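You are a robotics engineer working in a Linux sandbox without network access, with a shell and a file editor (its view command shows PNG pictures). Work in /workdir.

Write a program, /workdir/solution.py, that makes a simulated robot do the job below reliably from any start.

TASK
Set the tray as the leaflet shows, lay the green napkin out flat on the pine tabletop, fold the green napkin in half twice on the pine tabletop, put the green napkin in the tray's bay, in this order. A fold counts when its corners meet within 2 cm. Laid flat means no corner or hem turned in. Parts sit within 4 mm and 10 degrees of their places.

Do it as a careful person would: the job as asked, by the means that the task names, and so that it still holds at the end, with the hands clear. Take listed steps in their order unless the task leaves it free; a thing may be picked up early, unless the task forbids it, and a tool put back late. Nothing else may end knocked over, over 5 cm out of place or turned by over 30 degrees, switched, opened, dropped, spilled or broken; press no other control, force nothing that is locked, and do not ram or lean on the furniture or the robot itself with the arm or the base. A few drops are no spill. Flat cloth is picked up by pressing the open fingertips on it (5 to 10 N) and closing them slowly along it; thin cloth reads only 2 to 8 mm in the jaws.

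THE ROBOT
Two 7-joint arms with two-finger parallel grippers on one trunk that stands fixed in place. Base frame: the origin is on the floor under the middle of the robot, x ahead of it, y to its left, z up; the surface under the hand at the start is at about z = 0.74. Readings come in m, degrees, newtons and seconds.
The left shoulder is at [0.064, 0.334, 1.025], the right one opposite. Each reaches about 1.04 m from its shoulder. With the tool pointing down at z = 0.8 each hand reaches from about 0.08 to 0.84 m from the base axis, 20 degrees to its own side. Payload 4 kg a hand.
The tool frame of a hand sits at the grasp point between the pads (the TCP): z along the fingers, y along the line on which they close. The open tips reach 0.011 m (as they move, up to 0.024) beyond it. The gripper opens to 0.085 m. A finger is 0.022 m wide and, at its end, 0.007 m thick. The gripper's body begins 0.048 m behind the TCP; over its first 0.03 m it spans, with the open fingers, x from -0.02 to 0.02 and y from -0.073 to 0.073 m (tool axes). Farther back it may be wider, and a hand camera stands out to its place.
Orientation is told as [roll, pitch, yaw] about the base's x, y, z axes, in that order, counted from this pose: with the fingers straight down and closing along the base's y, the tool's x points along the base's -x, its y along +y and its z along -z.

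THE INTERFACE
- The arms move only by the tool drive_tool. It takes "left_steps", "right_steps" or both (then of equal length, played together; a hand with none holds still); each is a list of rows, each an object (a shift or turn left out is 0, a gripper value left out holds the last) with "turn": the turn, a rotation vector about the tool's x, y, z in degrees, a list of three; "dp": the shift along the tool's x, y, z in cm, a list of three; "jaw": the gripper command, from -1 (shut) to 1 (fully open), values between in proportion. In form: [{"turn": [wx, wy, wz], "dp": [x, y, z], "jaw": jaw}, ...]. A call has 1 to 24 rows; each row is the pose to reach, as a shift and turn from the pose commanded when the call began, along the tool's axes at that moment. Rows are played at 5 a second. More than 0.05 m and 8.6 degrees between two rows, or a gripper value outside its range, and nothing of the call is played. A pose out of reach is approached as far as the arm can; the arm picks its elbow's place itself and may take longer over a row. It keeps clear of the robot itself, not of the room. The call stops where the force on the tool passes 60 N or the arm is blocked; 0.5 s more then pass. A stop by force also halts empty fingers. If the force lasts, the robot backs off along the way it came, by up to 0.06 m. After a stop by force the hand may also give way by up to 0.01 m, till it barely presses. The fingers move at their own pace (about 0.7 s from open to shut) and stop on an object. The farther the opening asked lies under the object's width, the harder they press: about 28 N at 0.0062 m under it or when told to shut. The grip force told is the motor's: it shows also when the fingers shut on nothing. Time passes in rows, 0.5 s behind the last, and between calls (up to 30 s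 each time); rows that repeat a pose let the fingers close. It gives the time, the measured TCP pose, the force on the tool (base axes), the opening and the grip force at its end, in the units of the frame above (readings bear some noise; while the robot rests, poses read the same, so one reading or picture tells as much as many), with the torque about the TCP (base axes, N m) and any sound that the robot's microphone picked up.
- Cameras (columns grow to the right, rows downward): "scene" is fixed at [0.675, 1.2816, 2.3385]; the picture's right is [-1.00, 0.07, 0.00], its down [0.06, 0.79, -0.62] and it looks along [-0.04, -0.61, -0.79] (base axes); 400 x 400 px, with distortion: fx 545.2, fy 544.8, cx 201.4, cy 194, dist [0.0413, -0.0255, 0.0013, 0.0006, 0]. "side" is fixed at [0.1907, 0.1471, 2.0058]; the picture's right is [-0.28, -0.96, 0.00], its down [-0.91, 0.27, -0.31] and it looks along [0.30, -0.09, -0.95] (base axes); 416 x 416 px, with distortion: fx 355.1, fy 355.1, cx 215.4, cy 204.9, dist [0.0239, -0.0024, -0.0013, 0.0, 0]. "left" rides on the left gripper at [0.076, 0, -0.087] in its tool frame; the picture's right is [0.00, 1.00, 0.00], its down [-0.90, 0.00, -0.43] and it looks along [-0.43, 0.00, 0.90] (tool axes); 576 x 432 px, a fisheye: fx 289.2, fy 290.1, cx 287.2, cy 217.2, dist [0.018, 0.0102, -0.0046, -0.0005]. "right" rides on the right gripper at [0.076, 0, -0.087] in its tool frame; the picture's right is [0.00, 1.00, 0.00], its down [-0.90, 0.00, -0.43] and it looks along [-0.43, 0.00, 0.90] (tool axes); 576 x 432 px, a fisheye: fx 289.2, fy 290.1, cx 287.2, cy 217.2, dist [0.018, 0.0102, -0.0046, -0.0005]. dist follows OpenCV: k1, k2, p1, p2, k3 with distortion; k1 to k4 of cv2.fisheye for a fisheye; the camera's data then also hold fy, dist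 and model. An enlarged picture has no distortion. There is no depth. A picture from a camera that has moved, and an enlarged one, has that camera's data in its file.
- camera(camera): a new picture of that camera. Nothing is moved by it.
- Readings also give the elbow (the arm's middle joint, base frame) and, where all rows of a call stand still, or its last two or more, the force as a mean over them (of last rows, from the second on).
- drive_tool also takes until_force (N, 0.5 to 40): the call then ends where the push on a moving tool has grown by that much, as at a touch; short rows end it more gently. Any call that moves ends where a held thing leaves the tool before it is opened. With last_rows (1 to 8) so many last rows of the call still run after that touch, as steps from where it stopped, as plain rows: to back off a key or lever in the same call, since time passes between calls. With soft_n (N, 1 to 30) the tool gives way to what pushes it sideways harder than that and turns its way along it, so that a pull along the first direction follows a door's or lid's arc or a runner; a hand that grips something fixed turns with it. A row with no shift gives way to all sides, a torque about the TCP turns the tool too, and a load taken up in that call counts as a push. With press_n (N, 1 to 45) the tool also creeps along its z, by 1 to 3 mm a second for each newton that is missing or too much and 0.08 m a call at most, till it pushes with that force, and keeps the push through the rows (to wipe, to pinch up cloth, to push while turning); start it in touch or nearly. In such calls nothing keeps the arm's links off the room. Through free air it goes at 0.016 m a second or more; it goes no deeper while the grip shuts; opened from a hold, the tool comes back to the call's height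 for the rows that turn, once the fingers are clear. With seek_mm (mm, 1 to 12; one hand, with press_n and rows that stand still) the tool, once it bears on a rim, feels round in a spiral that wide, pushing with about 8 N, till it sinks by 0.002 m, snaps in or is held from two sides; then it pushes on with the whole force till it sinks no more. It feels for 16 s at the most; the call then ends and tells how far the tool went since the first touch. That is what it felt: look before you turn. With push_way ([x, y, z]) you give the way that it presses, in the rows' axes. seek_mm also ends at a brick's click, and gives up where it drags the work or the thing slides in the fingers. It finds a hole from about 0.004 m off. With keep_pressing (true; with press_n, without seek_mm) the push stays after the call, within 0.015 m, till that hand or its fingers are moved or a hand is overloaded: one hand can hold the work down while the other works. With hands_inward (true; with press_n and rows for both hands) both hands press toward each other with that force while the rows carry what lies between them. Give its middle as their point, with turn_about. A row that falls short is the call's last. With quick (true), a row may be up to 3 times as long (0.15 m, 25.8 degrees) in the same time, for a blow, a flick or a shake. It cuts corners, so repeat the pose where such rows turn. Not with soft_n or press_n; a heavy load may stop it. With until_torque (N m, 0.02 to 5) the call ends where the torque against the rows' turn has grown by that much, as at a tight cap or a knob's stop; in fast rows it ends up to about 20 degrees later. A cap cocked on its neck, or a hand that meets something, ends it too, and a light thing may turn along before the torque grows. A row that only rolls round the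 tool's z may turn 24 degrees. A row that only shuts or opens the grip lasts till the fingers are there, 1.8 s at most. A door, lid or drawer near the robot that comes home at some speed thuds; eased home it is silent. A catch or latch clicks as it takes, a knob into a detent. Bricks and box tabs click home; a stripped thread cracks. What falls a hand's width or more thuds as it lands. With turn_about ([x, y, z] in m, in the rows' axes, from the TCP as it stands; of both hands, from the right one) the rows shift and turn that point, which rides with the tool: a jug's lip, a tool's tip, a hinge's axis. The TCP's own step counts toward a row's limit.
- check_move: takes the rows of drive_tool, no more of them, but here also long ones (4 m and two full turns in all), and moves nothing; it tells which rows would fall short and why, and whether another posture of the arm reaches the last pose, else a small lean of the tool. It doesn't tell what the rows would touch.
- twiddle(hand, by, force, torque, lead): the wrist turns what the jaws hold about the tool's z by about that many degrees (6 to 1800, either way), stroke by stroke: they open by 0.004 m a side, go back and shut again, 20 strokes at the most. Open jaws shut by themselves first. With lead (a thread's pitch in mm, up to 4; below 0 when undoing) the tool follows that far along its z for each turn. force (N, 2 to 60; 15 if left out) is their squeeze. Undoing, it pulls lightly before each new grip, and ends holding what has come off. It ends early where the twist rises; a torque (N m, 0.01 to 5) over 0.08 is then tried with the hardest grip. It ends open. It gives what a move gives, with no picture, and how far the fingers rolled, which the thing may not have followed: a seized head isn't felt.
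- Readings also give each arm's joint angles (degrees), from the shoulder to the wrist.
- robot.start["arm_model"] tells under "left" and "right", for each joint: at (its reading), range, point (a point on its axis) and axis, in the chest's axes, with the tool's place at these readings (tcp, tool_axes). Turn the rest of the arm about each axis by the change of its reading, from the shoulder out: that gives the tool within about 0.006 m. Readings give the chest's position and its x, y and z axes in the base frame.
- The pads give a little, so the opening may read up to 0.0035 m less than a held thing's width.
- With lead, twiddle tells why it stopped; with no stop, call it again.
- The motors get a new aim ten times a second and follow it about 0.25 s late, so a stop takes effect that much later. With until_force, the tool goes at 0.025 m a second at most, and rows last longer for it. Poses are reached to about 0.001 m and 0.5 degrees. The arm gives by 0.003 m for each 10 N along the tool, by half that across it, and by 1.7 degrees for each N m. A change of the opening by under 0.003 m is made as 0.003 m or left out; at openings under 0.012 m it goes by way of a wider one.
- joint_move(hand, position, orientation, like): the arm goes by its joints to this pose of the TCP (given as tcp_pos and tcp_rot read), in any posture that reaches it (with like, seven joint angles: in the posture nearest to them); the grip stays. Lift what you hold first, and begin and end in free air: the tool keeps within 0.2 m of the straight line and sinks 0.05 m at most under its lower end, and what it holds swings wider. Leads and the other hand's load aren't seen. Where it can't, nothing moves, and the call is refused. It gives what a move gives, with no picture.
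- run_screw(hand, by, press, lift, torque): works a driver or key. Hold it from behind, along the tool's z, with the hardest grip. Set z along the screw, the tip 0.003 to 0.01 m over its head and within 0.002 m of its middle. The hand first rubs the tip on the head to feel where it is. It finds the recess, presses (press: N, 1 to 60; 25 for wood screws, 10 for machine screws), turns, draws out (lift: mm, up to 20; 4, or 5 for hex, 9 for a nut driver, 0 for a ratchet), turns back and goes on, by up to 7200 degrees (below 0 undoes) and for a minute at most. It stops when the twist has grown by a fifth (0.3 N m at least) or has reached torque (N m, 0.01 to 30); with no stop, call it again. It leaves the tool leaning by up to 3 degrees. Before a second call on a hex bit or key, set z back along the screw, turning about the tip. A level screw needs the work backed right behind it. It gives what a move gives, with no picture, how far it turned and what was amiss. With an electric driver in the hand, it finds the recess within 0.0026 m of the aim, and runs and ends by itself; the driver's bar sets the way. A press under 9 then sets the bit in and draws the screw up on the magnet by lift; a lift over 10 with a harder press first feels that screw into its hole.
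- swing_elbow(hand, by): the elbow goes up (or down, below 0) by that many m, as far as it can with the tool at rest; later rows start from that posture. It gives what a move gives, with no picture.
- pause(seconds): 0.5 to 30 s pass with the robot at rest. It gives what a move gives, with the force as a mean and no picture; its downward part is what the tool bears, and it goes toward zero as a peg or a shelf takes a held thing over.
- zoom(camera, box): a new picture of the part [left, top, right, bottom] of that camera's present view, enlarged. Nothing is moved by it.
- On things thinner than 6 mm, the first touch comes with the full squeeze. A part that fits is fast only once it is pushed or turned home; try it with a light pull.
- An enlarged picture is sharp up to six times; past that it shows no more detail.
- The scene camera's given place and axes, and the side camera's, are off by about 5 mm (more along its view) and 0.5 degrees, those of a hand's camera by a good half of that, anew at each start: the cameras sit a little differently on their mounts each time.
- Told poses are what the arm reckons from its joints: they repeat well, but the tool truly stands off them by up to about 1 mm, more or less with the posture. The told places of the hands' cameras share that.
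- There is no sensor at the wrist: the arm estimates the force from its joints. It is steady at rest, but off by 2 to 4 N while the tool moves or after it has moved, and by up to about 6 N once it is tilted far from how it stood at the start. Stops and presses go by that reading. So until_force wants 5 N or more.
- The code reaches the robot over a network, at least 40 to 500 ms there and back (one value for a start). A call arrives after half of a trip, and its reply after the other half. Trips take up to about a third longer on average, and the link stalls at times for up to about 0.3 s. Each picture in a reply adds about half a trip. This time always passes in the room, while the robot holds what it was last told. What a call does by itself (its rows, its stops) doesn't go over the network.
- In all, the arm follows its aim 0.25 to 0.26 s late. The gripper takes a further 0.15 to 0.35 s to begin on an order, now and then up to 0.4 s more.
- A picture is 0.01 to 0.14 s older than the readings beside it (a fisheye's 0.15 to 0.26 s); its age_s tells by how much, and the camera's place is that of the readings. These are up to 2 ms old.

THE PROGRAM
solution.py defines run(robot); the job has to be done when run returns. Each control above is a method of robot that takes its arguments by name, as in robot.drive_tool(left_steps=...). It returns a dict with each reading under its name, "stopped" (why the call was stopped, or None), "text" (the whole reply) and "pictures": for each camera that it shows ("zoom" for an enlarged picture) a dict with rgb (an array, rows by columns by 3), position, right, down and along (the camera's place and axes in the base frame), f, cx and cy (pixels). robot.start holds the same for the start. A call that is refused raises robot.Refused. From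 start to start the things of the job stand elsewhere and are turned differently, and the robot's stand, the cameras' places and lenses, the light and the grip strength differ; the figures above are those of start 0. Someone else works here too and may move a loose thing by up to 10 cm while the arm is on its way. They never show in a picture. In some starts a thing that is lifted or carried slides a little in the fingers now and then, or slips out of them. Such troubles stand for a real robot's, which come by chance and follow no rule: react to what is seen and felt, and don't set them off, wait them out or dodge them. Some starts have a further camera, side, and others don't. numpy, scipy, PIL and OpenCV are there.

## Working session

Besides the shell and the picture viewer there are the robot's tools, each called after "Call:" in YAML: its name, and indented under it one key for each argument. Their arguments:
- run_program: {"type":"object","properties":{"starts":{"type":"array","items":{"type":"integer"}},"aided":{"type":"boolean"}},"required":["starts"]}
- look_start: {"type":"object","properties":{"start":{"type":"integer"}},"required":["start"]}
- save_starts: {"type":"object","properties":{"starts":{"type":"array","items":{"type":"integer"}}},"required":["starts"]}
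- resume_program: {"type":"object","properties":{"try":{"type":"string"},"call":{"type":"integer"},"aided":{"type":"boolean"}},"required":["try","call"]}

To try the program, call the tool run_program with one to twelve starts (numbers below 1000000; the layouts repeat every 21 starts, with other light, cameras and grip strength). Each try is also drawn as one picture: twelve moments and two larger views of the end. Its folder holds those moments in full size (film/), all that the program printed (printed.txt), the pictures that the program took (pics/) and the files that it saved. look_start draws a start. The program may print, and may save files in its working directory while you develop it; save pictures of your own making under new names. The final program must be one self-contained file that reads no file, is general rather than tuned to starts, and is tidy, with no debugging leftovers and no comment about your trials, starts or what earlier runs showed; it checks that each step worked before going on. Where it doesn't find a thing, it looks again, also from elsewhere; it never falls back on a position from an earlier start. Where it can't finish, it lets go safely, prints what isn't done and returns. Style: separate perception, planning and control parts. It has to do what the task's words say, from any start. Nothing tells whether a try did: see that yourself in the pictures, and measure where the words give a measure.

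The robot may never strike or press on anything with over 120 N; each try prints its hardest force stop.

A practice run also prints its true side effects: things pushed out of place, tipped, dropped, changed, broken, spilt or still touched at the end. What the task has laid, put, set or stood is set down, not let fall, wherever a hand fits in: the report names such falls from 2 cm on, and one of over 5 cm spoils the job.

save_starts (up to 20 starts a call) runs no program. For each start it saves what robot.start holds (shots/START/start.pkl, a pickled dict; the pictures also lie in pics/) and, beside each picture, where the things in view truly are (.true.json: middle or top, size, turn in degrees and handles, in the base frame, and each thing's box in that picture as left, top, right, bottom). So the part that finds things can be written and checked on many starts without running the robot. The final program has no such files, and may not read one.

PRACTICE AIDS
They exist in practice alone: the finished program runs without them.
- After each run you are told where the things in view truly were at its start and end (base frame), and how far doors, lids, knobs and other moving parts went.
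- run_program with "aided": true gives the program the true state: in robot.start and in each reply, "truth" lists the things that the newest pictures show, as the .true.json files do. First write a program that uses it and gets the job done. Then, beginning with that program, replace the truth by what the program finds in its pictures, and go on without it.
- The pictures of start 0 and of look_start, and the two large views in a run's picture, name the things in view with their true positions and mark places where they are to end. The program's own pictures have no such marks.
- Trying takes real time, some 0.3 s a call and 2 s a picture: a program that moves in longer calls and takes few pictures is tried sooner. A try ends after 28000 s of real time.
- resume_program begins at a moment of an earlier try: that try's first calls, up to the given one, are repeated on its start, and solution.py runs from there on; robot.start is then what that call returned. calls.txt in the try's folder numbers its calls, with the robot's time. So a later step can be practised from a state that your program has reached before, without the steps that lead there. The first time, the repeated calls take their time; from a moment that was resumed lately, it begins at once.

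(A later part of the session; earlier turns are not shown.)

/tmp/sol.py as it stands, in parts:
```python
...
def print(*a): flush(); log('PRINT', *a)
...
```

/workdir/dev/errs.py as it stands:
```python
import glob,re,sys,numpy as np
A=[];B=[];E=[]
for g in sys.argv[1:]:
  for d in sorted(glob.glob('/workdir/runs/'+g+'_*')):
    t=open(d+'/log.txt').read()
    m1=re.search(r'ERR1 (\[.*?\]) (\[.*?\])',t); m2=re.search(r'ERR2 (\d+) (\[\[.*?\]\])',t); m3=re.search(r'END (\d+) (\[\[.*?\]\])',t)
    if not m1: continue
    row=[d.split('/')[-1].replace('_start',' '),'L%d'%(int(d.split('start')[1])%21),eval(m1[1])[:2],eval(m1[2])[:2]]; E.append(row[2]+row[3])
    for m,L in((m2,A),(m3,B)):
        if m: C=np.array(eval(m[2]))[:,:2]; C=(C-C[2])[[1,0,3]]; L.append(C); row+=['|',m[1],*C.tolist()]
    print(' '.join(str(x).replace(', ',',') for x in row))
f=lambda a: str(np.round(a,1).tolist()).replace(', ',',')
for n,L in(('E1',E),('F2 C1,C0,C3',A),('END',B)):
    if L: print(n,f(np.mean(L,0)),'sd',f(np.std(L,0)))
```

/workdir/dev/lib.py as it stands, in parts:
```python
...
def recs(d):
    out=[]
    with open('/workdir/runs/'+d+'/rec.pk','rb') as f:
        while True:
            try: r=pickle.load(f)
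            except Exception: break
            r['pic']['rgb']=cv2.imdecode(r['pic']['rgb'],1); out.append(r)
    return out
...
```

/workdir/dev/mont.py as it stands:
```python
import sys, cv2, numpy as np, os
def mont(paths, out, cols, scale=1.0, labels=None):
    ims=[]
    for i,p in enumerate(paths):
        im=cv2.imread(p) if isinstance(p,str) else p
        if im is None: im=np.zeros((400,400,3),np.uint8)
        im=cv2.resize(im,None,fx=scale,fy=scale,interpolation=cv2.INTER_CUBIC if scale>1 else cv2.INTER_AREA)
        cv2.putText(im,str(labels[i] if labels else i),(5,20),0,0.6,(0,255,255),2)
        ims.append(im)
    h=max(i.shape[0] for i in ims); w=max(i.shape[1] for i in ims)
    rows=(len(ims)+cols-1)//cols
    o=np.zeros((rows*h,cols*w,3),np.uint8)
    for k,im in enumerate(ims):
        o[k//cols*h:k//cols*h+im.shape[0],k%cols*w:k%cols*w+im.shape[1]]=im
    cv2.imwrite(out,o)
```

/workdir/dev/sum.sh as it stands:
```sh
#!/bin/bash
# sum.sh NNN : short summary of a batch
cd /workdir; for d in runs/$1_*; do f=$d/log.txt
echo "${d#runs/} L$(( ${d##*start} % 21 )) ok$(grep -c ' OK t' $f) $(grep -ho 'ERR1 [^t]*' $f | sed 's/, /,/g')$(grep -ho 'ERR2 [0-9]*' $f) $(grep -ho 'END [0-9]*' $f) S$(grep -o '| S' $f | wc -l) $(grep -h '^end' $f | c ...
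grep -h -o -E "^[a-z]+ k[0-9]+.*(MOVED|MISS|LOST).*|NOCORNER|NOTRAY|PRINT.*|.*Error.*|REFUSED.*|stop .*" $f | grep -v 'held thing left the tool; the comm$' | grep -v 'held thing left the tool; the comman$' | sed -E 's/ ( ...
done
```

```bash
cd /workdir; dev/sum.sh 056; python dev/errs.py 056
```

```text
056_start2292 L3 ok9 ERR1 [-3,3,0] [4,-5,-1] ERR2 8 END 10 S10 757.0
056_start2294 L5 ok9 ERR1 [-3,-4,-1] [2,-10,-2] ERR2 15 END 17 S10 638.0
056_start2296 L7 ok9 ERR1 [-4,5,0] [7,-13,-7] ERR2 20 END 13 S13 744.1
     stop 74 carry votican stopped in row 6 (right hand): the held thing left the tool; the comma
     votican k18 g..-10/0  gap 0.0356  h24/48/81 LOST at [64,-188,24] gap 0.0011 [([261,-140,34],0),([64,-198,38],19)] T [0.3,-0.2] 0.0 seen 0.1 [-1,1] 0 set [-122,214,20] FAI
     votican k22 g..-10/0 MOVED FAIL t169 n88
056_start2298 L9 ok9 ERR1 [-1,3,0] [1,-6,-1] ERR2 10 END 12 S13 679.0
     saltsha k40 g..0/0  gap 0.0311  h24/42/50 LOST at [16,-278,24] gap 0.0252 [([17,-282,30],2)] T [-0.8,0.5] -0.0 seen 0.0 [-1,0] 0 set [64,364,16] FAIL t331 n177
056_start2299 L10 ok9 ERR1 [-3,3,0] [-3,-7,-2] ERR2 17 END 12 S10 733.4
056_start2300 L11 ok9 ERR1 [-6,6,-1] [6,-3,-2] ERR2 13 END 10 S11 665.6
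056_start2301 L12 ok9 ERR1 [-10,2,0] [-12,-10,-9] ERR2 24  S10 639.6
     PRINT Stopped because the napkin does not lie within the bay. Not done: putting the napkin in the bay.
056_start2302 L13 ok9 ERR1 [-9,-3,0] [2,-7,-2] ERR2 16 END 15 S9 670.9
056_start2304 L15 ok9 ERR1 [-3,-5,-1] [5,-8,-1] ERR2 15 END 15 S11 824.5
     whitpum k30 g..0/55  gap 0.0377  h24/36/50 LOST at [22,-180,25] gap 0.0264 [([15,-251,20],0)] T [1.1,1.3] -0.1 seen 0.0 [0,-1] -19 set [65,280,16,33] FAIL t323 n140
056_start2305 L16 ok9 ERR1 [-7,4,0] [7,-4,-5] ERR2 11 END 12 S10 609.5
056_start2306 L17 ok9 ERR1 [-7,1,0] [4,-5,-2] ERR2 13 END 12 S11 710.5
056_start2307 L18 ok9 ERR1 [-4,-6,-1] [2,-11,-2] ERR2 15 END 16 S11 703.7
     coppcup k15 g..-10/0 MOVED FAIL t108 n57
056 2292 L3 [-3,3] [4,-5] | 8 [-6,-4] [-2,3] [-5,-3] | 10 [6,-4] [7,0] [8,-4]
056 2294 L5 [-3,-4] [2,-10] | 15 [-11,-3] [0,5] [-13,-2] | 17 [6,-6] [2,4] [9,-11]
056 2296 L7 [-4,5] [7,-13] | 20 [-15,-8] [-6,8] [-3,-8] | 13 [2,-7] [-8,-6] [4,-2]
056 2298 L9 [-1,3] [1,-6] | 10 [-9,-1] [-1,1] [-5,-8] | 12 [3,-8] [3,1] [9,-8]
056 2299 L10 [-3,3] [-3,-7] | 17 [-7,1] [5,4] [7,-8] | 12 [1,-6] [0,6] [6,5]
056 2300 L11 [-6,6] [6,-3] | 13 [-6,-5] [-1,7] [-2,-5] | 10 [10,-3] [1,1] [9,-2]
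056 2301 L12 [-10,2] [-12,-10] | 24 [-10,13] [10,5] [1,-8]
056 2302 L13 [-9,-3] [2,-7] | 16 [-6,-2] [9,3] [1,-8] | 15 [2,-6] [1,9] [10,1]
056 2304 L15 [-3,-5] [5,-8] | 15 [-8,-6] [0,7] [-9,-1] | 15 [10,-5] [-1,1] [7,-11]
056 2305 L16 [-7,4] [7,-4] | 11 [-6,-6] [0,3] [0,-8] | 12 [10,-1] [3,5] [12,0]
056 2306 L17 [-7,1] [4,-5] | 13 [-7,-4] [2,4] [0,-6] | 12 [3,-4] [0,7] [7,-2]
056 2307 L18 [-4,-6] [2,-11] | 15 [-10,-1] [2,7] [-9,-2] | 16 [5,-7] [1,5] [8,-9]
E1 [-5.0,0.8,2.1,-7.4] sd [2.6,4.0,5.0,2.9]
F2 C1,C0,C3 [[-8.4,-2.2],[1.5,4.8],[-3.1,-5.6]] sd [[2.6,5.2],[4.4,2.0],[5.3,2.7]]
END [[5.3,-5.2],[0.8,3.0],[8.1,-3.9]] sd [[3.3,1.9],[3.5,4.0],[2.0,5.0]]
```

```bash
cd /workdir; ls; ls src dev | head -150; wc -l src/*; cat runs/056_start2301/log.txt | tail -60
```

```text
dev
pics
runs
shots
solution.py
src
src_mirror
src_v1
src_v2
src_v3
start0
dev:
a.png
aims.pk
b.png
b2.py
base.py
build.sh
c2.py
c3.py
cl.py
cloth.py
dbg.py
drops.py
dsum.sh
e60.py
e61.py
e70.py
e71.py
e72.py
e73.py
ed.py
errs.py
f1.pk
first4.py
lib.py
lying.pk
m.py
mock.py
mont.py
notray.py
pumpk.pk
pumpk2.pk
pumps.pk
recs.py
show.py
solution_v2.py
sum.sh
t1.py
t10.py
t100.py
t101.py
t11.py
t12.py
t13.py
t14.py
t15.py
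t16.py
t17.py
t18.py
t19.py
t2.py
t20.py
t21.py
t22.py
t23.py
t24.py
t25.py
t26.py
t27.py
t28.py
t29.py
t3.py
t30.py
t31.py
t32.py
t33.py
t4.py
t40.py
t41.py
t42.py
t43.py
t44.py
t45.py
t46.py
t47.py
t48.py
t49.py
t5.py
t50.py
t6.py
t60.py
t61.py
t62.py
t7.py
t70.py
t71.py
t72.py
t73.py
t74.py
t75.py
t76.py
t8.py
t80.py
t81.py
t82.py
t83.py
t84.py
t85.py
t86.py
t87.py
t88.py
t89.py
t9.py
t90.py
t91.py
t92.py
t93.py
t94.py
t95.py
t96.py
topple.py
truth.py
v.py
x1.py
x2.py
x3.py
x4.py
x5.py

src:
p0_head.py
p1_camera.py
p2_tray.py
p3_parts.py
p4_napkin.py
q1_poses.py
q2_grasps.py
q3_folds.py
r1_arms.py
r2_bench.py
r3_tray.py
r4_napkin.py
r9_run.py
   196 src/p0_head.py
   170 src/p1_camera.py
    90 src/p2_tray.py
   254 src/p3_parts.py
    83 src/p4_napkin.py
   113 src/q1_poses.py
   247 src/q2_grasps.py
   120 src/q3_folds.py
   118 src/r1_arms.py
   146 src/r2_bench.py
   236 src/r3_tray.py
   222 src/r4_napkin.py
    28 src/r9_run.py
  2023 total
start 2301 tray [495, -220] 0.1 leaf [206, -90] edges [-224, -431] [0, -1, 7, 1, 3, -2] [-1, 0, -1, -5, 3, 3]
E28 E100 E31 coppcup k7 search3 coppc9,thanc10,coppc9,oranp6,salts10,votic10,pepps9,votic10,whitp9 look 1.0 [-1, -1, 0] g0/0/0  gap 0.0456  h24/43/50 T [-0.9, -1.6] 0.5 aim [-0.4, -0.2] 0.0 1.0 [-2, -1, 1] z0.4 T [0.2, -0.3] 0.1 seen 1.0 [0, 0] 0 set [-1, 0, 0] OK t92 n45
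coppcup k14 E72 look 0.97 [0, -1, 0] E54 g-60/0/0  gap 0.0451  h24/45/50 E59 T [0.2, 2.7] 0.1 aim [0.0, -0.5] 0.0 0.92 [-1, 2, 0] z-0.3 T [-0.5, -1.9] -0.1 seen 1.0 [1, 0] 0 set [-1, 0, 0] OK t127 n66
votican k18 look 1.0 [0, 0, 0] g0/0/0  gap 0.0355  h24/50/81 T [0.9, -0.1] 0.1 aim [-1.0, 0.0] 0.0 1.0 [-2, 0, 1] z0.7 T [-0.4, -0.3] 0.1 seen 1.0 [1, 1] 0 set [-2, -1, 0] OK t160 n84
votican k22 look 1.0 [-1, -1, 0] g0/0/0  gap 0.0355  h24/39/81 T [-0.4, 0.0] 0.1 aim [-0.7, -0.3] 0.0 1.0 [-2, 0, 1] z0.2 T [-0.2, 0.1] 0.0 seen 0.81 [2, 0] 0 set [-3, 0, 0] OK t194 n102
thancar k26 look 1.0 [-1, -1, 0, 1] g0/0/0  gap 0.0581  h40/46/51 T [0.3, -0.1] 0.1 aim [-0.2, 0.1] 0.4 1.0 [-1, 0, 0, 1] z8.7 z9.9 T [-0.2, 0.0] 0.1 aim [0.1, 0.2] -0.0 1.0 [-2, 0, 0, 0] z9.8 z9.6 z0.2 T [0.1, -0.2] 0.0 seen 1.0 [0, 1] -1 set [-1, -1, 0, 1] OK t233 n128
whitpum k31 look 0.87 [-1, -1, 0, -1] g-150/0/173  gap 0.0389  h24/36/50 T [-0.5, -1.0] 0.0 aim [-0.2, -0.1] 0.0 0.96 [-1, -1, 0, -1] z0.3 T [1.9, 1.5] 0.1 seen 0.96 [0, -1] 0 set [0, 0, 0, -1] OK t274 n149
oranpum k36 look 0.81 [-1, -1, 0, 0] g-60/0/16  gap 0.0372  h24/41/50 T [-1.5, 1.1] -0.1 aim [0.6, -0.5] 0.0 0.88 [0, 1, 0, 0] z0.2 T [1.4, -1.7] -0.2 seen 0.91 [-2, -1] 0 set [1, -1, 0, 0] OK t306 n167
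saltsha k41 look 1.0 [0, -1, 0] g-50/0/0  gap 0.0317  h24/40/50 T [-0.2, 1.5] 0.4 aim [-0.1, -0.2] 0.0 1.0 [-2, 2, 0] z0.2 T [0.4, -1.4] 0.0 seen 1.0 [0, -1] 0 set [0, 0, 0] OK t341 n185
peppsha k45 look 0.93 [-1, -1, 0] E69 E73 g50/-10/0  gap 0.0312  h24/31/50 T [-0.4, -0.9] -0.1 aim [-0.2, -0.8] 0.0 1.0 [-1, -3, 0] z0.1 T [0.3, 1.1] 0.0 seen 0.9 [0, 1] 0 set [0, -2, 0] OK t378 n205
lay_flat k49 | S [203, 182] -7.8 [350, 347] rag 15 ov [-41, -3] | S [184, 348] -0.5 [345, 347] rag 13 ov [-1, -7] | S [208, 350] 0.2 [346, 347] rag 12 ov [-24, -29] t425 n228
first_fold k52 | S [170, 348] -1.5 [346, 347] rag 14 ov [11, 11] cnr -8 [2,3] cnr -10 [-1,3] F -11 -5 hem [1.7, 1.7]  cnr 243 [0,0] cnr 252 [5,2] FL dy -9.5 sk -3.4 cy -4.7 cs 1.4 J -29 -21 19 | S [167, 345] 2.0 [175, 353] rag 8 ov [-74, -87] ERR1 [-10, 2, 0] [-12, -10, -9] t485 n260
second_fold k59 | S [212, 422] -1.2 [347, 175] rag 6 ov [-36, -36] | S [162, 421] -0.2 [352, 176] rag 7 ov [16, 17] cnr -16 F -15 2 hem [1.9, 1.9]  cnr 246 J 19 -67 43 E70 | S [156, 395] 1.2 [176, 183] rag 11 ov [-65, -70] ERR2 24 [[10, 2], [-10, 10], [0, -3], [1, -11]] t552 n294
put_in_bay k65 E57 | S [148, 398] -1.0 [183, 175] rag 11 ov [-56, -52] T [0.2, 0.6] 0.0 | S [79, 401] 1.0 [179, 175] rag 12 ov [16, 15] cnr -9 F -13 1 hem [1.2, 2.4]  J 26 -65 58 T [0.1, 0.2] 0.1 TROUBLE the napkin does not lie within the bay
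PRINT Stopped because the napkin does not lie within the bay. Not done: putting the napkin in the bay.
end t 639.6 cpu 54 elbow y -0.5531
```

```bash
cd /workdir; cat src/q3_folds.py src/r4_napkin.py
```

```text
# The napkin is moved about under pressing fingertips. To be lifted, its near hem is slid just over the table's
# edge, where the fingers take it by its faces; they then turn it upright and lay it over.

PAIR_GAP, SINGLE_GAP, HEM_GAP = 0.06, 0.075, 0.04
SIDE = {'left': 1, 'right': -1}
HEM_INSET = 0.02


def press_pose(point, heading, gap, lean=(0.0, 0.0)):
    """The pose that has the open fingertips just touching the napkin."""
    q = tips_at(np.r_[point[:2], NAPKIN_Z], heading, lean, gap)
    return shifted(q, abs(tool_axes(q)[2]) @ [0.009, 0.005, 0] * UP)


def pair_poses(frame, spot, spacing, tilt, swing):
    """Both hands on the napkin, to the left and right of a spot on it. The right wrist leans toward its shoulder."""
    stances = {'left': (frame.yaw + 90, 5), 'right': (frame.yaw - 90 - swing, tilt)}
    return {hand: press_pose(frame.point(np.add(spot, (0, SIDE[hand] * spacing / 2)), 0), heading, PAIR_GAP, lean * unit(heading))
            for hand, (heading, lean) in stances.items()}


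def plan_drag(frames, ahead, solids):
    """Poses in which both hands take the open napkin through some places, pressing as far apart as there is room for."""
    outline = hand_points(PAIR_GAP)
    best, least = None, np.inf
    for back, narrower, tilt, swing in product((0, 0.03, 0.06, 0.10), (0, 0.04, 0.08), (20, 27, 33), (0, 30)):
        cost = 6 * (back + narrower) + (tilt + swing) / 200
        if cost < least:
            way = [pair_poses(frame, (ahead - back, narrower / 2), 0.24 - narrower, tilt, swing) for frame in frames]
            strain = max(arm_strain(hand, shifted(q, rise * UP)) for pair in way for hand, q in pair.items() for rise in (0, 0.05))
            room = min(clearance('right', pair['right'], outline, solids) for pair in way)
            cost += strain / 4 + 10 * max(0, strain - 0.9) + 200 * max(0, 0.008 - room)
            if cost < least:
                best, least = way, cost
    return best


def hem_grips(corners, near_edge, spacing=None):
    """Where the fingertips take the hem: one hand by each corner, or both by the left one, where the layers lie higher."""
    left = np.array([near_edge - 0.0025, corners['left'][1] - HEM_INSET, TABLE_Z])
    if spacing is None:
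        return {'left': left, 'right': np.array([left[0], corners['right'][1] + HEM_INSET, TABLE_Z])}
    return {'left': left + 0.0005 * UP, 'right': left + [0, -spacing, 0.004]}


def taut_spacing(grips):
    """How far apart the hands hold the open napkin's hem: straight even if it lay in ripples, but not so taut that it slides."""
    return max(grips['left'][1] - grips['right'][1] + 0.002, OPEN[1] - 2 * HEM_INSET)


def hem_pose(hand, point, near_edge, turned=0.0, gap=0.0):
    """The pose that has the fingertips on the hem: across it as it lies (turned = 0), or holding it upright (1)."""
    side, slant = SIDE[hand], (60 if near_edge < 0.29 else 50)
    lying = np.r_[side * (90 - slant), 50 * unit(180 - side * slant)[:2]]
    angles = lying + turned * (np.array([side * 90, 0, side * 37]) - lying)
    return tips_at(point, angles[0], angles[1:], gap)


def hem_approach(grips, near_edge):
    """Poses that bring the hands from above to just short of their grips, and last the poses at the grips."""
    wider = max(0, 0.21 - norm(grips['left'] - grips['right']))
    return [{hand: hem_pose(hand, grip + [-back, -aside * (hand == 'right'), rise], near_edge, gap=0.02) for hand, grip in grips.items()}
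            for back, aside, rise in ((0.01, wider, 0.16), (0.02, 0, 0.05), (0.032, 0, 0), (0, 0, 0))]


def hem_poses(point, spacing, near_edge, turned=1.0, skew=0.0):
    """Both hands holding the hem, to the left and right of a point."""
    return {hand: hem_pose(hand, point + side * np.array([skew, spacing / 2, 0]), near_edge, turned) for hand, side in SIDE.items()}


def fold_arc(y, spacing, near_edge):
    """Poses that lift the hem until it is turned over and bring it most of the way to the far hem."""
    return [hem_poses(np.array([near_edge + ahead, y, NAPKIN_Z + rise]), spacing, near_edge, turned) for ahead, rise, turned in (
        (0, 0.025, 0), (0.01, 0.10, 0.4), (0.02, 0.19, 0.7), (0.04, 0.18, 0.85), (0.08, 0.13, 1), (0.15, 0.075, 1), (0.18, 0.045, 1))]


def mirrored(grip, held_corner, lower_corner):
    """Where a point near a held corner belongs once the fold is made."""
    return lower_corner + (grip - held_corner) * [-1, 1, 0]


def first_landing(targets, y, spacing, near_edge):
    """Where the hands, whose middle is at y, let go of the first fold, given where their grips belong. The hem falls forward
    as it is released. If the napkin lies out of square, that is shared between an offset and a slant of the hem."""
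    middle, skew = (targets['left'] + targets['right']) / 2, (targets['left'] - targets['right'])[0] / 2
    share = -0.38 * (middle[1] - y + skew)
    return hem_poses(np.r_[middle[:2] + [-0.016, share], TABLE_Z + 0.013], spacing, near_edge, skew=skew + share)


def second_landing(targets, _, spacing, near_edge):
    """The same for the second fold, where all corners lie by the left hand."""
    return hem_poses(np.r_[targets['left'][:2] + [-0.016, 0.006 - spacing / 2], TABLE_Z + 0.017], spacing, near_edge)


def way_off_hem(q, sweep):
    """Poses that draw the open fingers off the hem. On the way they swing ahead from the wrist, to lay it over if it stays standing."""
    swung = q + [sweep, 0, 0, 0, -np.degrees(sweep / HAND_LENGTH), 0]
    return [shifted(at, -back * tool_axes(at)[:, 2]) for at, back in ((q, 0.008), (swung, 0.010), (swung, 0.036))]


def straight_wrist(hand, point, heading):
    """The pose that has the fingertips at a point and the hand in line with the forearm."""
    home, lower = SHOULDER[hand] - point, FOREARM + HAND_LENGTH + tip_length(0)
    rise = np.arcsin(home[2] / norm(home)) + np.arccos((home @ home + lower ** 2 - UPPER_ARM ** 2) / (2 * norm(home) * lower))
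    return tips_at(point, heading, (90 - np.degrees(rise)) * unit(bearing(home)))


def bay_way(y, spacing, near_edge, tray):
    """Poses that carry the folded napkin, hanging, over the far side of the bay, and poses that lay it down from there.
    The right wrist passes through straight as it rises; passing beside that, it would be wound half a turn."""
    def over_bay(ahead, rise):
        return hem_poses(tray.point(BAY_CENTRE + [ahead, 0.009], TABLE_Z + rise), spacing, near_edge)

    lift = [hem_poses(np.array([near_edge + ahead, y, TABLE_Z + rise]), spacing, near_edge, turned)
            for ahead, rise, turned in ((0, 0.028, 0), (0.04, 0.10, 0.4), (0.16, 0.21, 1))]
    lift[1]['right'] = straight_wrist('right', np.array([near_edge + 0.04, y - spacing / 2, TABLE_Z + 0.10]), lift[1]['right'][3])
    carry = [over_bay(0.015, 0.21), over_bay(0.098, 0.21), over_bay(0.098, 0.175)]
    return lift + carry, [over_bay(0.098 - 0.156 * k, 0.165 - 0.141 * k ** 1.25) for k in np.linspace(0, 1, 9)]


class NapkinJob:
    """Lays the napkin flat, folds it twice and puts it into the bay."""

    def __init__(self, bench):
        self.bench, self.arms = bench, bench.arms
        self.sheet = self.corners = self.grips = None

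    @property
    def edge(self):
        return self.bench.near_edge

    def lay_flat(self):
        """Draws the napkin square onto a free part of the table, until all of it lies there flat.
        Cloth wrinkles ahead of the hands and is drawn smooth behind them, so they press near the hem that leads."""
        tray = self.bench.tray
        y = max(0.35 if self.edge < 0.34 else 0.30, tray.y + 0.42)
        self.survey(self.sheet.frame if self.sheet else Frame(self.edge + 0.19, tray.y + 0.36, 0), OPEN)
        for _ in range(6):
            now = self.sheet.frame
            on_table = self.sheet.outline[:, 0].min() > self.edge + 0.003
            if on_table and self.sheet.is_flat(OPEN) and abs(now.yaw) < 3 and abs(now.y - y) < 0.02:
                return
            forward = not on_table or now.x < self.edge + 0.2
            goal = Frame(self.edge + (0.21 if forward else 0.185), y, 0)
            clear = Frame(max(now.x, goal.x), now.y + np.clip(goal.y - now.y, -0.02, 0.06), now.yaw)
            self.drag([now, clear, goal], np.clip(3 * (goal.x - now.x), -0.08, 0.08))
            self.survey(goal, OPEN)
        raise Trouble('the napkin does not lie flat')

    def first_fold(self):
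        for _ in range(4):
            self.bring_to_edge(OPEN, 0.0135)
            if self.take_hem(None, HEM_GAP) and self.fold(taut_spacing(self.grips), first_landing):
                return self.check_fold(HALVED[::-1])
            self.lay_flat()
        raise Trouble('the hands could not keep hold of the hem')

    def second_fold(self):
        """Turns the halved napkin so that its open side is on the left, and folds its near end over."""
        edge, now = self.edge, self.sheet.frame
        y = np.interp(edge, [0.27, 0.42], [0.42, 0.35])
        pivot = max(y - 0.08, self.bench.tray.y + 0.325)
        self.slide(now, [Frame(edge + 0.17, pivot, now.yaw), Frame(edge + 0.21, pivot, 30), Frame(edge + 0.22, pivot + 0.01, 60),
                         Frame(edge + 0.22, pivot + 0.025, 90), Frame(edge + 0.21, y, 90)], -90)
        self.survey(Frame(edge + 0.21, y, 0), HALVED)
        for _ in range(4):
            self.bring_to_edge(HALVED, 0.0165)
            if self.take_hem(0.125, HEM_GAP) and self.fold(0.127, second_landing):
                return self.check_fold(QUARTERED)
            self.survey(self.sheet.frame, HALVED)
        raise Trouble('the hands could not keep hold of the hem')

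    def put_in_bay(self):
        """Turns the folded napkin so that its corners are near and left, takes it there and lays it into the bay."""
        now = self.sheet.frame
        turned = Frame(self.edge + 0.15, now.y, 90)
        self.slide(now, [replace(turned, yaw=now.yaw), turned], -45)
        self.survey(replace(turned, yaw=0), QUARTERED)
        self.look_at_tray()
        for _ in range(4):
            self.bring_to_edge(QUARTERED, 0.017)
            if self.take_hem(0.10, HEM_GAP + 0.01):
                carry, lay = bay_way(self.grips['left'][1] - 0.05, 0.10, self.edge, self.bench.tray)
                self.arms.move(carry, 0.0, step=0.025, hold=3)
                self.arms.move(lay, 0.0, step=0.016, hold=1)
                self.release(0.022)
                return self.check_bay()
            self.survey(self.sheet.frame, QUARTERED)
        raise Trouble('the hands could not take the folded napkin')

    def stand_by(self):
        """Takes the right hand out of the left one's way."""
        now, aside = self.arms.pose('right'), pose([self.edge + 0.15, -0.10, 0.97], -60, (0, -15))
        if norm((now - aside)[:3]) > 0.01:
            if now[2] < 0.9:
                self.arms.shift(['right'], (0.92 - now[2]) * UP)
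            self.arms.reseat('right', aside)
            self.arms.wait(['right'], 1, FULL_GAP)

    def survey(self, guess, size):
        """Looks at the napkin from above, again from elsewhere if it is not where or what it should be."""
        self.stand_by()
        self.sheet, height = None, 0.12 + max(size)
        for turn in (0, 90, -90, 0):
            middle = guess.point((0, 0), NAPKIN_Z)
            self.bench.view('left', guess.point(box(size / 2 + 0.01, [0]), TABLE_Z), height)
            sheet = find_napkin(self.arms.look('left'), middle, max(size) / 2 + 0.18, self.edge)
            if sheet and abs(2 * sheet.half - size).max() < 0.035 and norm(sheet.middle - middle) < 0.06:
                self.sheet = sheet
                return
            guess = sheet.frame if sheet else Frame(*(middle + 0.2 * unit(turn))[:2], 0)
            height += 0.03
        raise Trouble('the napkin does not show in the shape that it should have')

    def press_along(self, way, gap):
        """Presses the open fingertips on the napkin at the first poses and takes it along through the others."""
        def raised(rise):
            return {hand: shifted(q, rise * UP) for hand, q in way[0].items()}

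        arms = self.arms
        arms.move([raised(0.12), raised(0.05), raised(0.002)], gap)
        arms.wait(way[0], 3, press_n=6)
        level = [{hand: shifted(q, (arms.pose(hand) - q)[2] * UP) for hand, q in poses.items()} for poses in way[1:]]
        arms.move(level, gap, step=0.018, press_n=6)
        arms.shift(way[0], 0.05 * UP, gap=gap)

    def drag(self, frames, ahead):
        """Takes the open napkin through some places under both hands."""
        self.press_along(plan_drag(frames, ahead, self.bench.solids()), PAIR_GAP)

    def slide(self, start, frames, heading, spot=(0, 0)):
        """Takes the folded napkin through some places under the left hand."""
        self.press_along([{'left': press_pose(frame.point(spot, 0), frame.yaw + heading, SINGLE_GAP)} for frame in [start] + frames], SINGLE_GAP)

    def bring_to_edge(self, size, overhang):
        """Slides the napkin until its near hem stands over the table's edge."""
        for leeway in (0.004, 0.004, 0.004, 0.005, 0.006, 0.007):
            left, right = (self.sheet.corner(-1, side) for side in (1, -1))
            excess = self.edge - overhang - np.array([left[0], right[0]])
            if abs(excess[0]) < leeway and abs(excess[1]) < leeway + 0.003 * (size is not OPEN):
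                return
            hem = Frame(*(left + right)[:2] / 2, bearing(left - right) - 90)
            goal = Frame(self.edge - overhang, hem.y, 0)
            if size is OPEN:
                self.drag([hem, goal], 0.13)
            else:
                self.slide(hem, [replace(hem, yaw=0), goal], 0, (min(0.11, size[0] * 0.45), 0))
            self.survey(replace(goal, x=goal.x + size[0] / 2), size)
        raise Trouble("the napkin could not be brought to the table's edge")

    def holds(self):
        return all(self.arms.grips(hand) and self.arms.gap(hand) > 0.0005 for hand in HANDS)

    def take_hem(self, spacing, gap):
        """Shuts both hands on the hem where it stands over the edge. They back off again if a close look does not show
        its corners there, or if either hand misses it."""
        arms = self.arms
        expected = {hand: self.sheet.corner(-1, SIDE[hand]) for hand in (HANDS[:1] if spacing else HANDS)}
        approach = hem_approach(hem_grips(expected, self.edge, spacing), self.edge)[:-1]
        arms.move({'left': approach[0]['left']}, gap)
        arms.reseat('right', approach[0]['right'])
        arms.move(approach[1:], gap, step=0.03, hold=1)
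        self.corners = {hand: self.close_look(hand, corner, -1, 0.022) for hand, corner in expected.items()}
        if all(corner is not None for corner in self.corners.values()):
            self.grips = hem_grips(self.corners, self.edge, spacing)
            arms.move(hem_approach(self.grips, self.edge)[-2:], gap, step=0.012, hold=1)
            arms.raise_elbow('right', 0.15)
            arms.shut(HANDS)
            arms.shift(HANDS, [-0.004, 0, 0], gap=0.0)
            if self.holds():
                arms.shift(HANDS, 0.010 * UP, gap=0.0, step=0.005)
                return True
        self.back_off(approach, gap)
        return False

    def back_off(self, approach, gap):
        self.arms.wait(HANDS, 3, gap)
        self.arms.move(approach[::-1], gap, step=0.025)

    def close_look(self, hand, guess, ahead, leeway):
        """The napkin's near or far corner on a hand's side, as that hand's camera shows it close to a guess; or None."""
        sheet = find_napkin(self.arms.look(hand), np.r_[guess[:2], NAPKIN_Z], 0.09, self.edge)
        if sheet and abs(sheet.frame.yaw) < 15 and norm((sheet.corner(ahead, SIDE[hand]) - guess)[:2]) < leeway:
            return sheet.corner(ahead, SIDE[hand])
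        return None

    def fold(self, spacing, landing):
        """Lays the held hem over onto the far one, with the hands that far apart; tells whether they had hold of it all
        the way. They come down steeply at the end, or the upper layer would push the lower one along."""
        grips = self.grips
        y = (grips['left'][1] + grips['right'][1]) / 2
        arc = fold_arc(y, spacing, self.edge)
        self.arms.move(arc, 0.0, step=0.02, hold=1)
        if not self.holds():
            self.arms.move(arc[-2::-1], 0.0, step=0.02)
            self.back_off(hem_approach(grips, self.edge)[:-1], HEM_GAP)
            return False
        targets = {hand: mirrored(grips[hand], corner, self.far_corner(hand, corner[1])) for hand, corner in self.corners.items()}
        goals = landing(targets, y, spacing, self.edge)
        for offset in ([-0.004, 0, 0.015], np.zeros(3)):
            self.arms.move({hand: shifted(q, offset) for hand, q in goals.items()}, 0.0, step=0.01, hold=1)
        self.release(0.018, 0.025)
        return True

    def far_corner(self, hand, y):
        for _ in range(3):
            corner = self.close_look(hand, np.array([self.edge + 0.245, y, NAPKIN_Z]), 1, 0.05)
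            if corner is not None:
                return corner
            self.arms.shift(HANDS, [-0.015, 0, 0.01], gap=0.0, step=0.01, hold=1)
        raise Trouble("the napkin's far corner does not show")

    def release(self, gap, sweep=0.0):
        """Opens the fingers a little and takes them off the hem."""
        arms = self.arms
        arms.wait(HANDS, 4, gap)
        arms.move({hand: way_off_hem(arms.pose(hand), sweep) for hand in HANDS}, gap, step=0.008)
        arms.shift(HANDS, [-0.02, 0, 0.08], gap=gap, hold=1)

    def check_fold(self, size):
        self.survey(Frame(self.edge + 0.16, self.sheet.frame.y, 0), size)
        if self.sheet.mismatch(size) > 0.025:
            raise Trouble("the napkin's corners do not meet")

    def look_at_tray(self):
        self.bench.view('right', self.bench.tray.point(box(TRAY_HALF, [0]), TRAY_TOP), 0.33)
        picture = self.arms.look('right')
        if not self.bench.check_tray(picture, BAY_CENTRE):
            picture = self.bench.locate_tray()
        self.stand_by()
        return picture

    def check_bay(self):
        self.arms.shift(HANDS, 0.06 * UP)
        self.arms.move({'left': REST['left']}, FULL_GAP)
        self.stand_by()
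        picture, tray = self.look_at_tray(), self.bench.tray
        self.sheet = find_napkin(picture, tray.point(BAY_CENTRE, BAY_Z + 0.008), 0.2, 9)
        if not self.sheet or (abs(tray.local(self.sheet.outline) - BAY_CENTRE) > BAY_HALF + 0.005).any():
            raise Trouble('the napkin does not lie within the bay')
```

```bash
cd /workdir; cat dev/t48.py; cat dev/cl.py; ls runs/056_start2301/pics | tail -30; python dev/errs.py 056
```

```text
from lib import *
ims=[];lab=[]
for a in sys.argv[2:]:
    d,ks=a.split(':'); R=recs(d if '_' in d else sys.argv[1]+'_start'+d)
    for k in ks.split(','):
        r=R[int(k)]; ims.append(rs(bgr(r['pic']['rgb']),260)); lab.append('%s:%s %s'%(d[-3:],k,r['tag'][:4]))
show(ims,6,lab)

# ---- cloth harness ----
def tnap():
    o = SPY.things('green napkin'); return np.array(o[0]['own_corners']) if o else None
def spread(C): return mm(max(norm(a-b) for a in C for b in C))
def peek(s, tag):
    old = SPY.tag; SPY.tag = tag; s.arms.look('left'); SPY.tag = old; return tnap()
def _surv(s, r, b, *a):
    h = s.sheet; C = tnap(); O = np.array([s.edge, 0, NAPKIN_Z])
    note('| S', mm([h.frame.x-s.edge, h.frame.y]), round(h.frame.yaw, 1), mm(2*h.half), 'rag', mm(h.ragged()), 'ov', mm([s.edge-h.corner(-1, k)[0] for k in (1, -1)]))
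hook(NapkinJob, 'survey', _surv, tag='survey')
hook(NapkinJob, 'take_hem', lambda s, r, b, *a: note('hem', mm([s.arms.gap(h) for h in HANDS], 1), '' if r else 'MISS'), tag='hem')
def _far(s, r, b, hand, guess, ahead, leeway):
    C = tnap()
    if r is None: note('NOCORNER')
    else: note('cnr', mm(r[0]-s.edge), *[str(mm((r-c)[:2])).replace(' ', '') for c in (C if C is not None else []) if norm(c-r) < 0.03 and (C[:, 1].max()-C[:, 1].min() > 0.2)])
hook(NapkinJob, 'close_look', _far, tag=lambda s, h, g, a, l: 'near' if a > 0 else 'hem')
for nm in ('lay_flat', 'first_fold', 'second_fold', 'put_in_bay'):
    def _aft(s, r, b, nm=nm):
        C = tnap()
        if C is not None:
            if nm == 'first_fold': note('ERR1', mm(C[3]-C[0]), mm(C[2]-C[1]))
            if nm == 'second_fold': note('ERR2', spread(C), mm((C-C.mean(0))[:, :2]))
            if nm == 'put_in_bay': note('END', spread(C), mm((C-C.mean(0))[:, :2]), mm(s.bench.tray.local(s.sheet.middle)-BAY_CENTRE), mm(2*s.sheet.half), SPY.things('green napkin')[0].get('top_z'))
        note('t%d' % SPY.last['time'], 'n%d' % SPY.n); flush()
    hook(NapkinJob, nm, _aft, lambda s, nm=nm: note(nm, 'k%d' % (SPY.k+1)), tag=nm)
for nm in ('lay_flat', 'first_fold', 'second_fold', 'put_in_bay'):
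    hook(NapkinJob, nm, None, lambda s, nm=nm: dump(s.bench, step=nm, sheet=s.sheet and ((s.sheet.frame.x, s.sheet.frame.y, s.sheet.frame.yaw), s.sheet.half, s.sheet.outline)))
hook(NapkinJob, 'release', None, lambda s, *g: note('J', *np.round(SPY.last['right_joint angles']).astype(int)[[2, 4, 5]]))
hook(Arms, 'shut', lambda s, r, b, h: len(h) == 2 and note('F', *[round(SPY.last[k+'_force'][0]) for k in h]))
_fl = first_landing
def first_landing(targets, y0, spacing, near_edge):
    y = (SPY.arms.pose('left')[1]+SPY.arms.pose('right')[1])/2; q = _fl(targets, y0, spacing, near_edge)
    note('FL dy', mm((targets['left'][1]+targets['right'][1])/2-y, 1), 'sk', mm((targets['left']-targets['right'])[0]/2, 1), 'cy', mm((q['left'][1]+q['right'][1])/2-y, 1), 'cs', mm((q['left']-q['right'])[0]/2, 1)); return q
hook(NapkinJob, 'release', None, lambda s, *g: peek(s, 'pre') is None)
291_right.json
291_right.png
294_left.json
294_left.png
303_left.json
303_left.png
309_left.json
309_left.png
315_left.json
315_left.png
320_left.json
320_left.png
326_left.json
326_left.png
329_left.json
329_left.png
339_left.json
339_left.png
346_left.json
346_left.png
349_right.json
349_right.png
358_left.json
358_left.png
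362_left.json
362_left.png
371_left.json
371_left.png
381_right.json
381_right.png
056 2292 L3 [-3,3] [4,-5] | 8 [-6,-4] [-2,3] [-5,-3] | 10 [6,-4] [7,0] [8,-4]
056 2294 L5 [-3,-4] [2,-10] | 15 [-11,-3] [0,5] [-13,-2] | 17 [6,-6] [2,4] [9,-11]
056 2296 L7 [-4,5] [7,-13] | 20 [-15,-8] [-6,8] [-3,-8] | 13 [2,-7] [-8,-6] [4,-2]
056 2298 L9 [-1,3] [1,-6] | 10 [-9,-1] [-1,1] [-5,-8] | 12 [3,-8] [3,1] [9,-8]
056 2299 L10 [-3,3] [-3,-7] | 17 [-7,1] [5,4] [7,-8] | 12 [1,-6] [0,6] [6,5]
056 2300 L11 [-6,6] [6,-3] | 13 [-6,-5] [-1,7] [-2,-5] | 10 [10,-3] [1,1] [9,-2]
056 2301 L12 [-10,2] [-12,-10] | 24 [-10,13] [10,5] [1,-8]
056 2302 L13 [-9,-3] [2,-7] | 16 [-6,-2] [9,3] [1,-8] | 15 [2,-6] [1,9] [10,1]
056 2304 L15 [-3,-5] [5,-8] | 15 [-8,-6] [0,7] [-9,-1] | 15 [10,-5] [-1,1] [7,-11]
056 2305 L16 [-7,4] [7,-4] | 11 [-6,-6] [0,3] [0,-8] | 12 [10,-1] [3,5] [12,0]
056 2306 L17 [-7,1] [4,-5] | 13 [-7,-4] [2,4] [0,-6] | 12 [3,-4] [0,7] [7,-2]
056 2307 L18 [-4,-6] [2,-11] | 15 [-10,-1] [2,7] [-9,-2] | 16 [5,-7] [1,5] [8,-9]
E1 [-5.0,0.8,2.1,-7.4] sd [2.6,4.0,5.0,2.9]
F2 C1,C0,C3 [[-8.4,-2.2],[1.5,4.8],[-3.1,-5.6]] sd [[2.6,5.2],[4.4,2.0],[5.3,2.7]]
END [[5.3,-5.2],[0.8,3.0],[8.1,-3.9]] sd [[3.3,1.9],[3.5,4.0],[2.0,5.0]]
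```

View /workdir/runs/056_start2301/film.png

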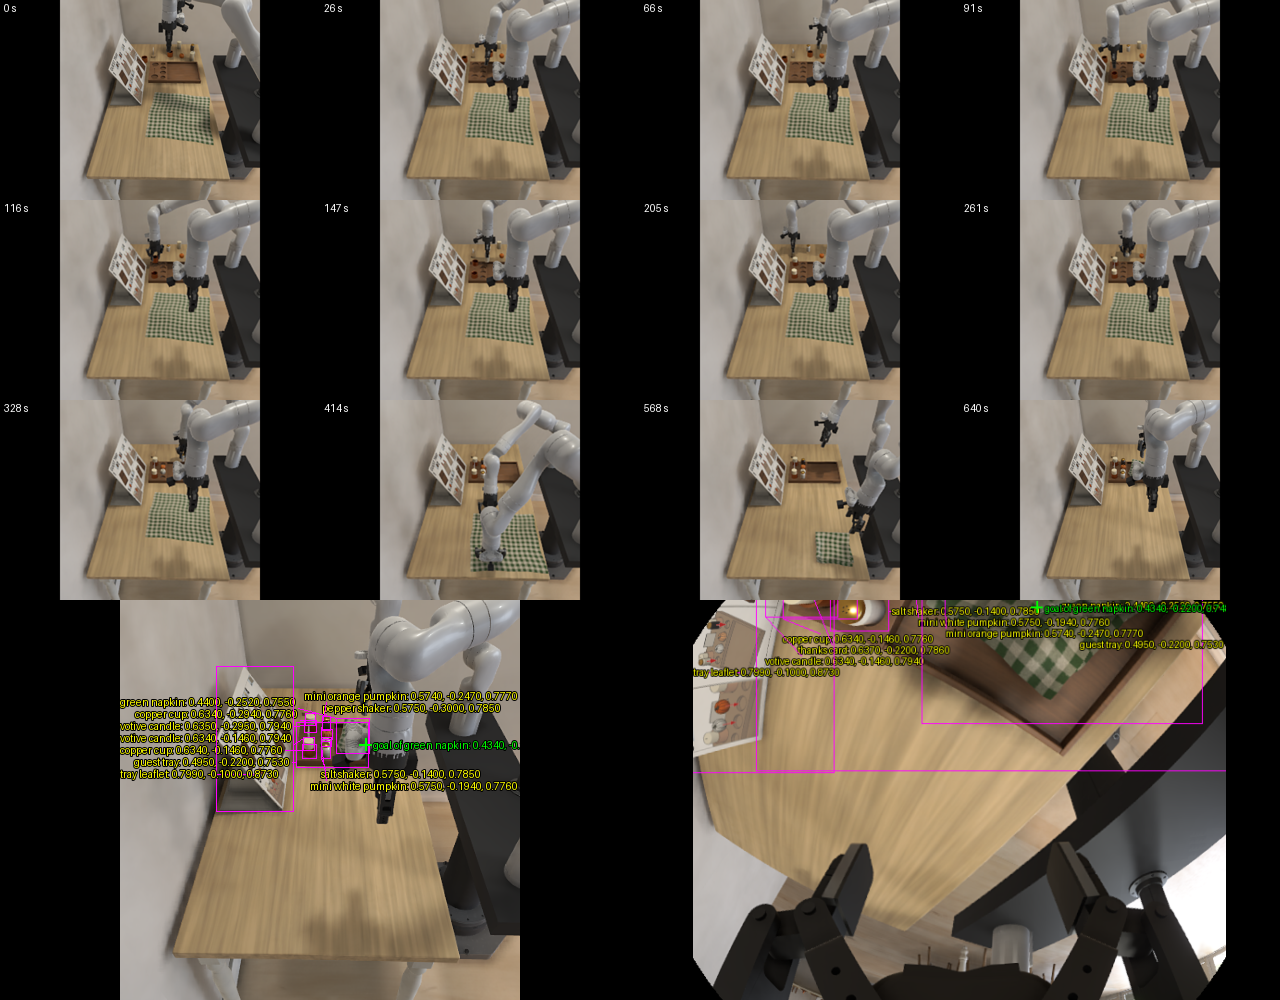

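```bash
cd /workdir/dev; python - <<'E'
from lib import *
R=recs('056_start2301')
for i,r in enumerate(R):
    if i>=52: print(i,r['tag'],r.get('cam'), [k for k in r.keys()] if i==52 else '')
E
python t48.py 056 2301:53,54,55,56,57,58,59,60,61,62,63,64,65,66,67,68,69,70; grep -n "" ../runs/056_start2301/calls.txt | sed -n '325,385p' | cut -c1-200
```

```text
52 survey left ['tag', 'cam', 'pic', 'truth', 'n', 'st', 'mount']
53 hem left 
54 hem right 
55 near left 
56 near right 
57 pre left 
58 survey left 
59 survey left 
60 survey left 
61 hem left 
62 near left 
63 pre left 
64 survey left 
65 survey left 
66 put_in_bay right 
67 survey left 
68 hem left 
69 pre left 
70 put_in_bay right 
325:325 617.1 s drive_tool
326:326 619.1 s drive_tool
327:327 620.8 s drive_tool
328:328 622.0 s drive_tool
329:329 625.9 s drive_tool
330:330 628.7 s joint_move
331:331 630.1 s drive_tool
332:332 632.9 s drive_tool
333:333 632.9 s camera
334:334 637.1 s joint_move
335:335 637.9 s drive_tool
336:336 638.9 s drive_tool
337:337 639.6 s drive_tool
```

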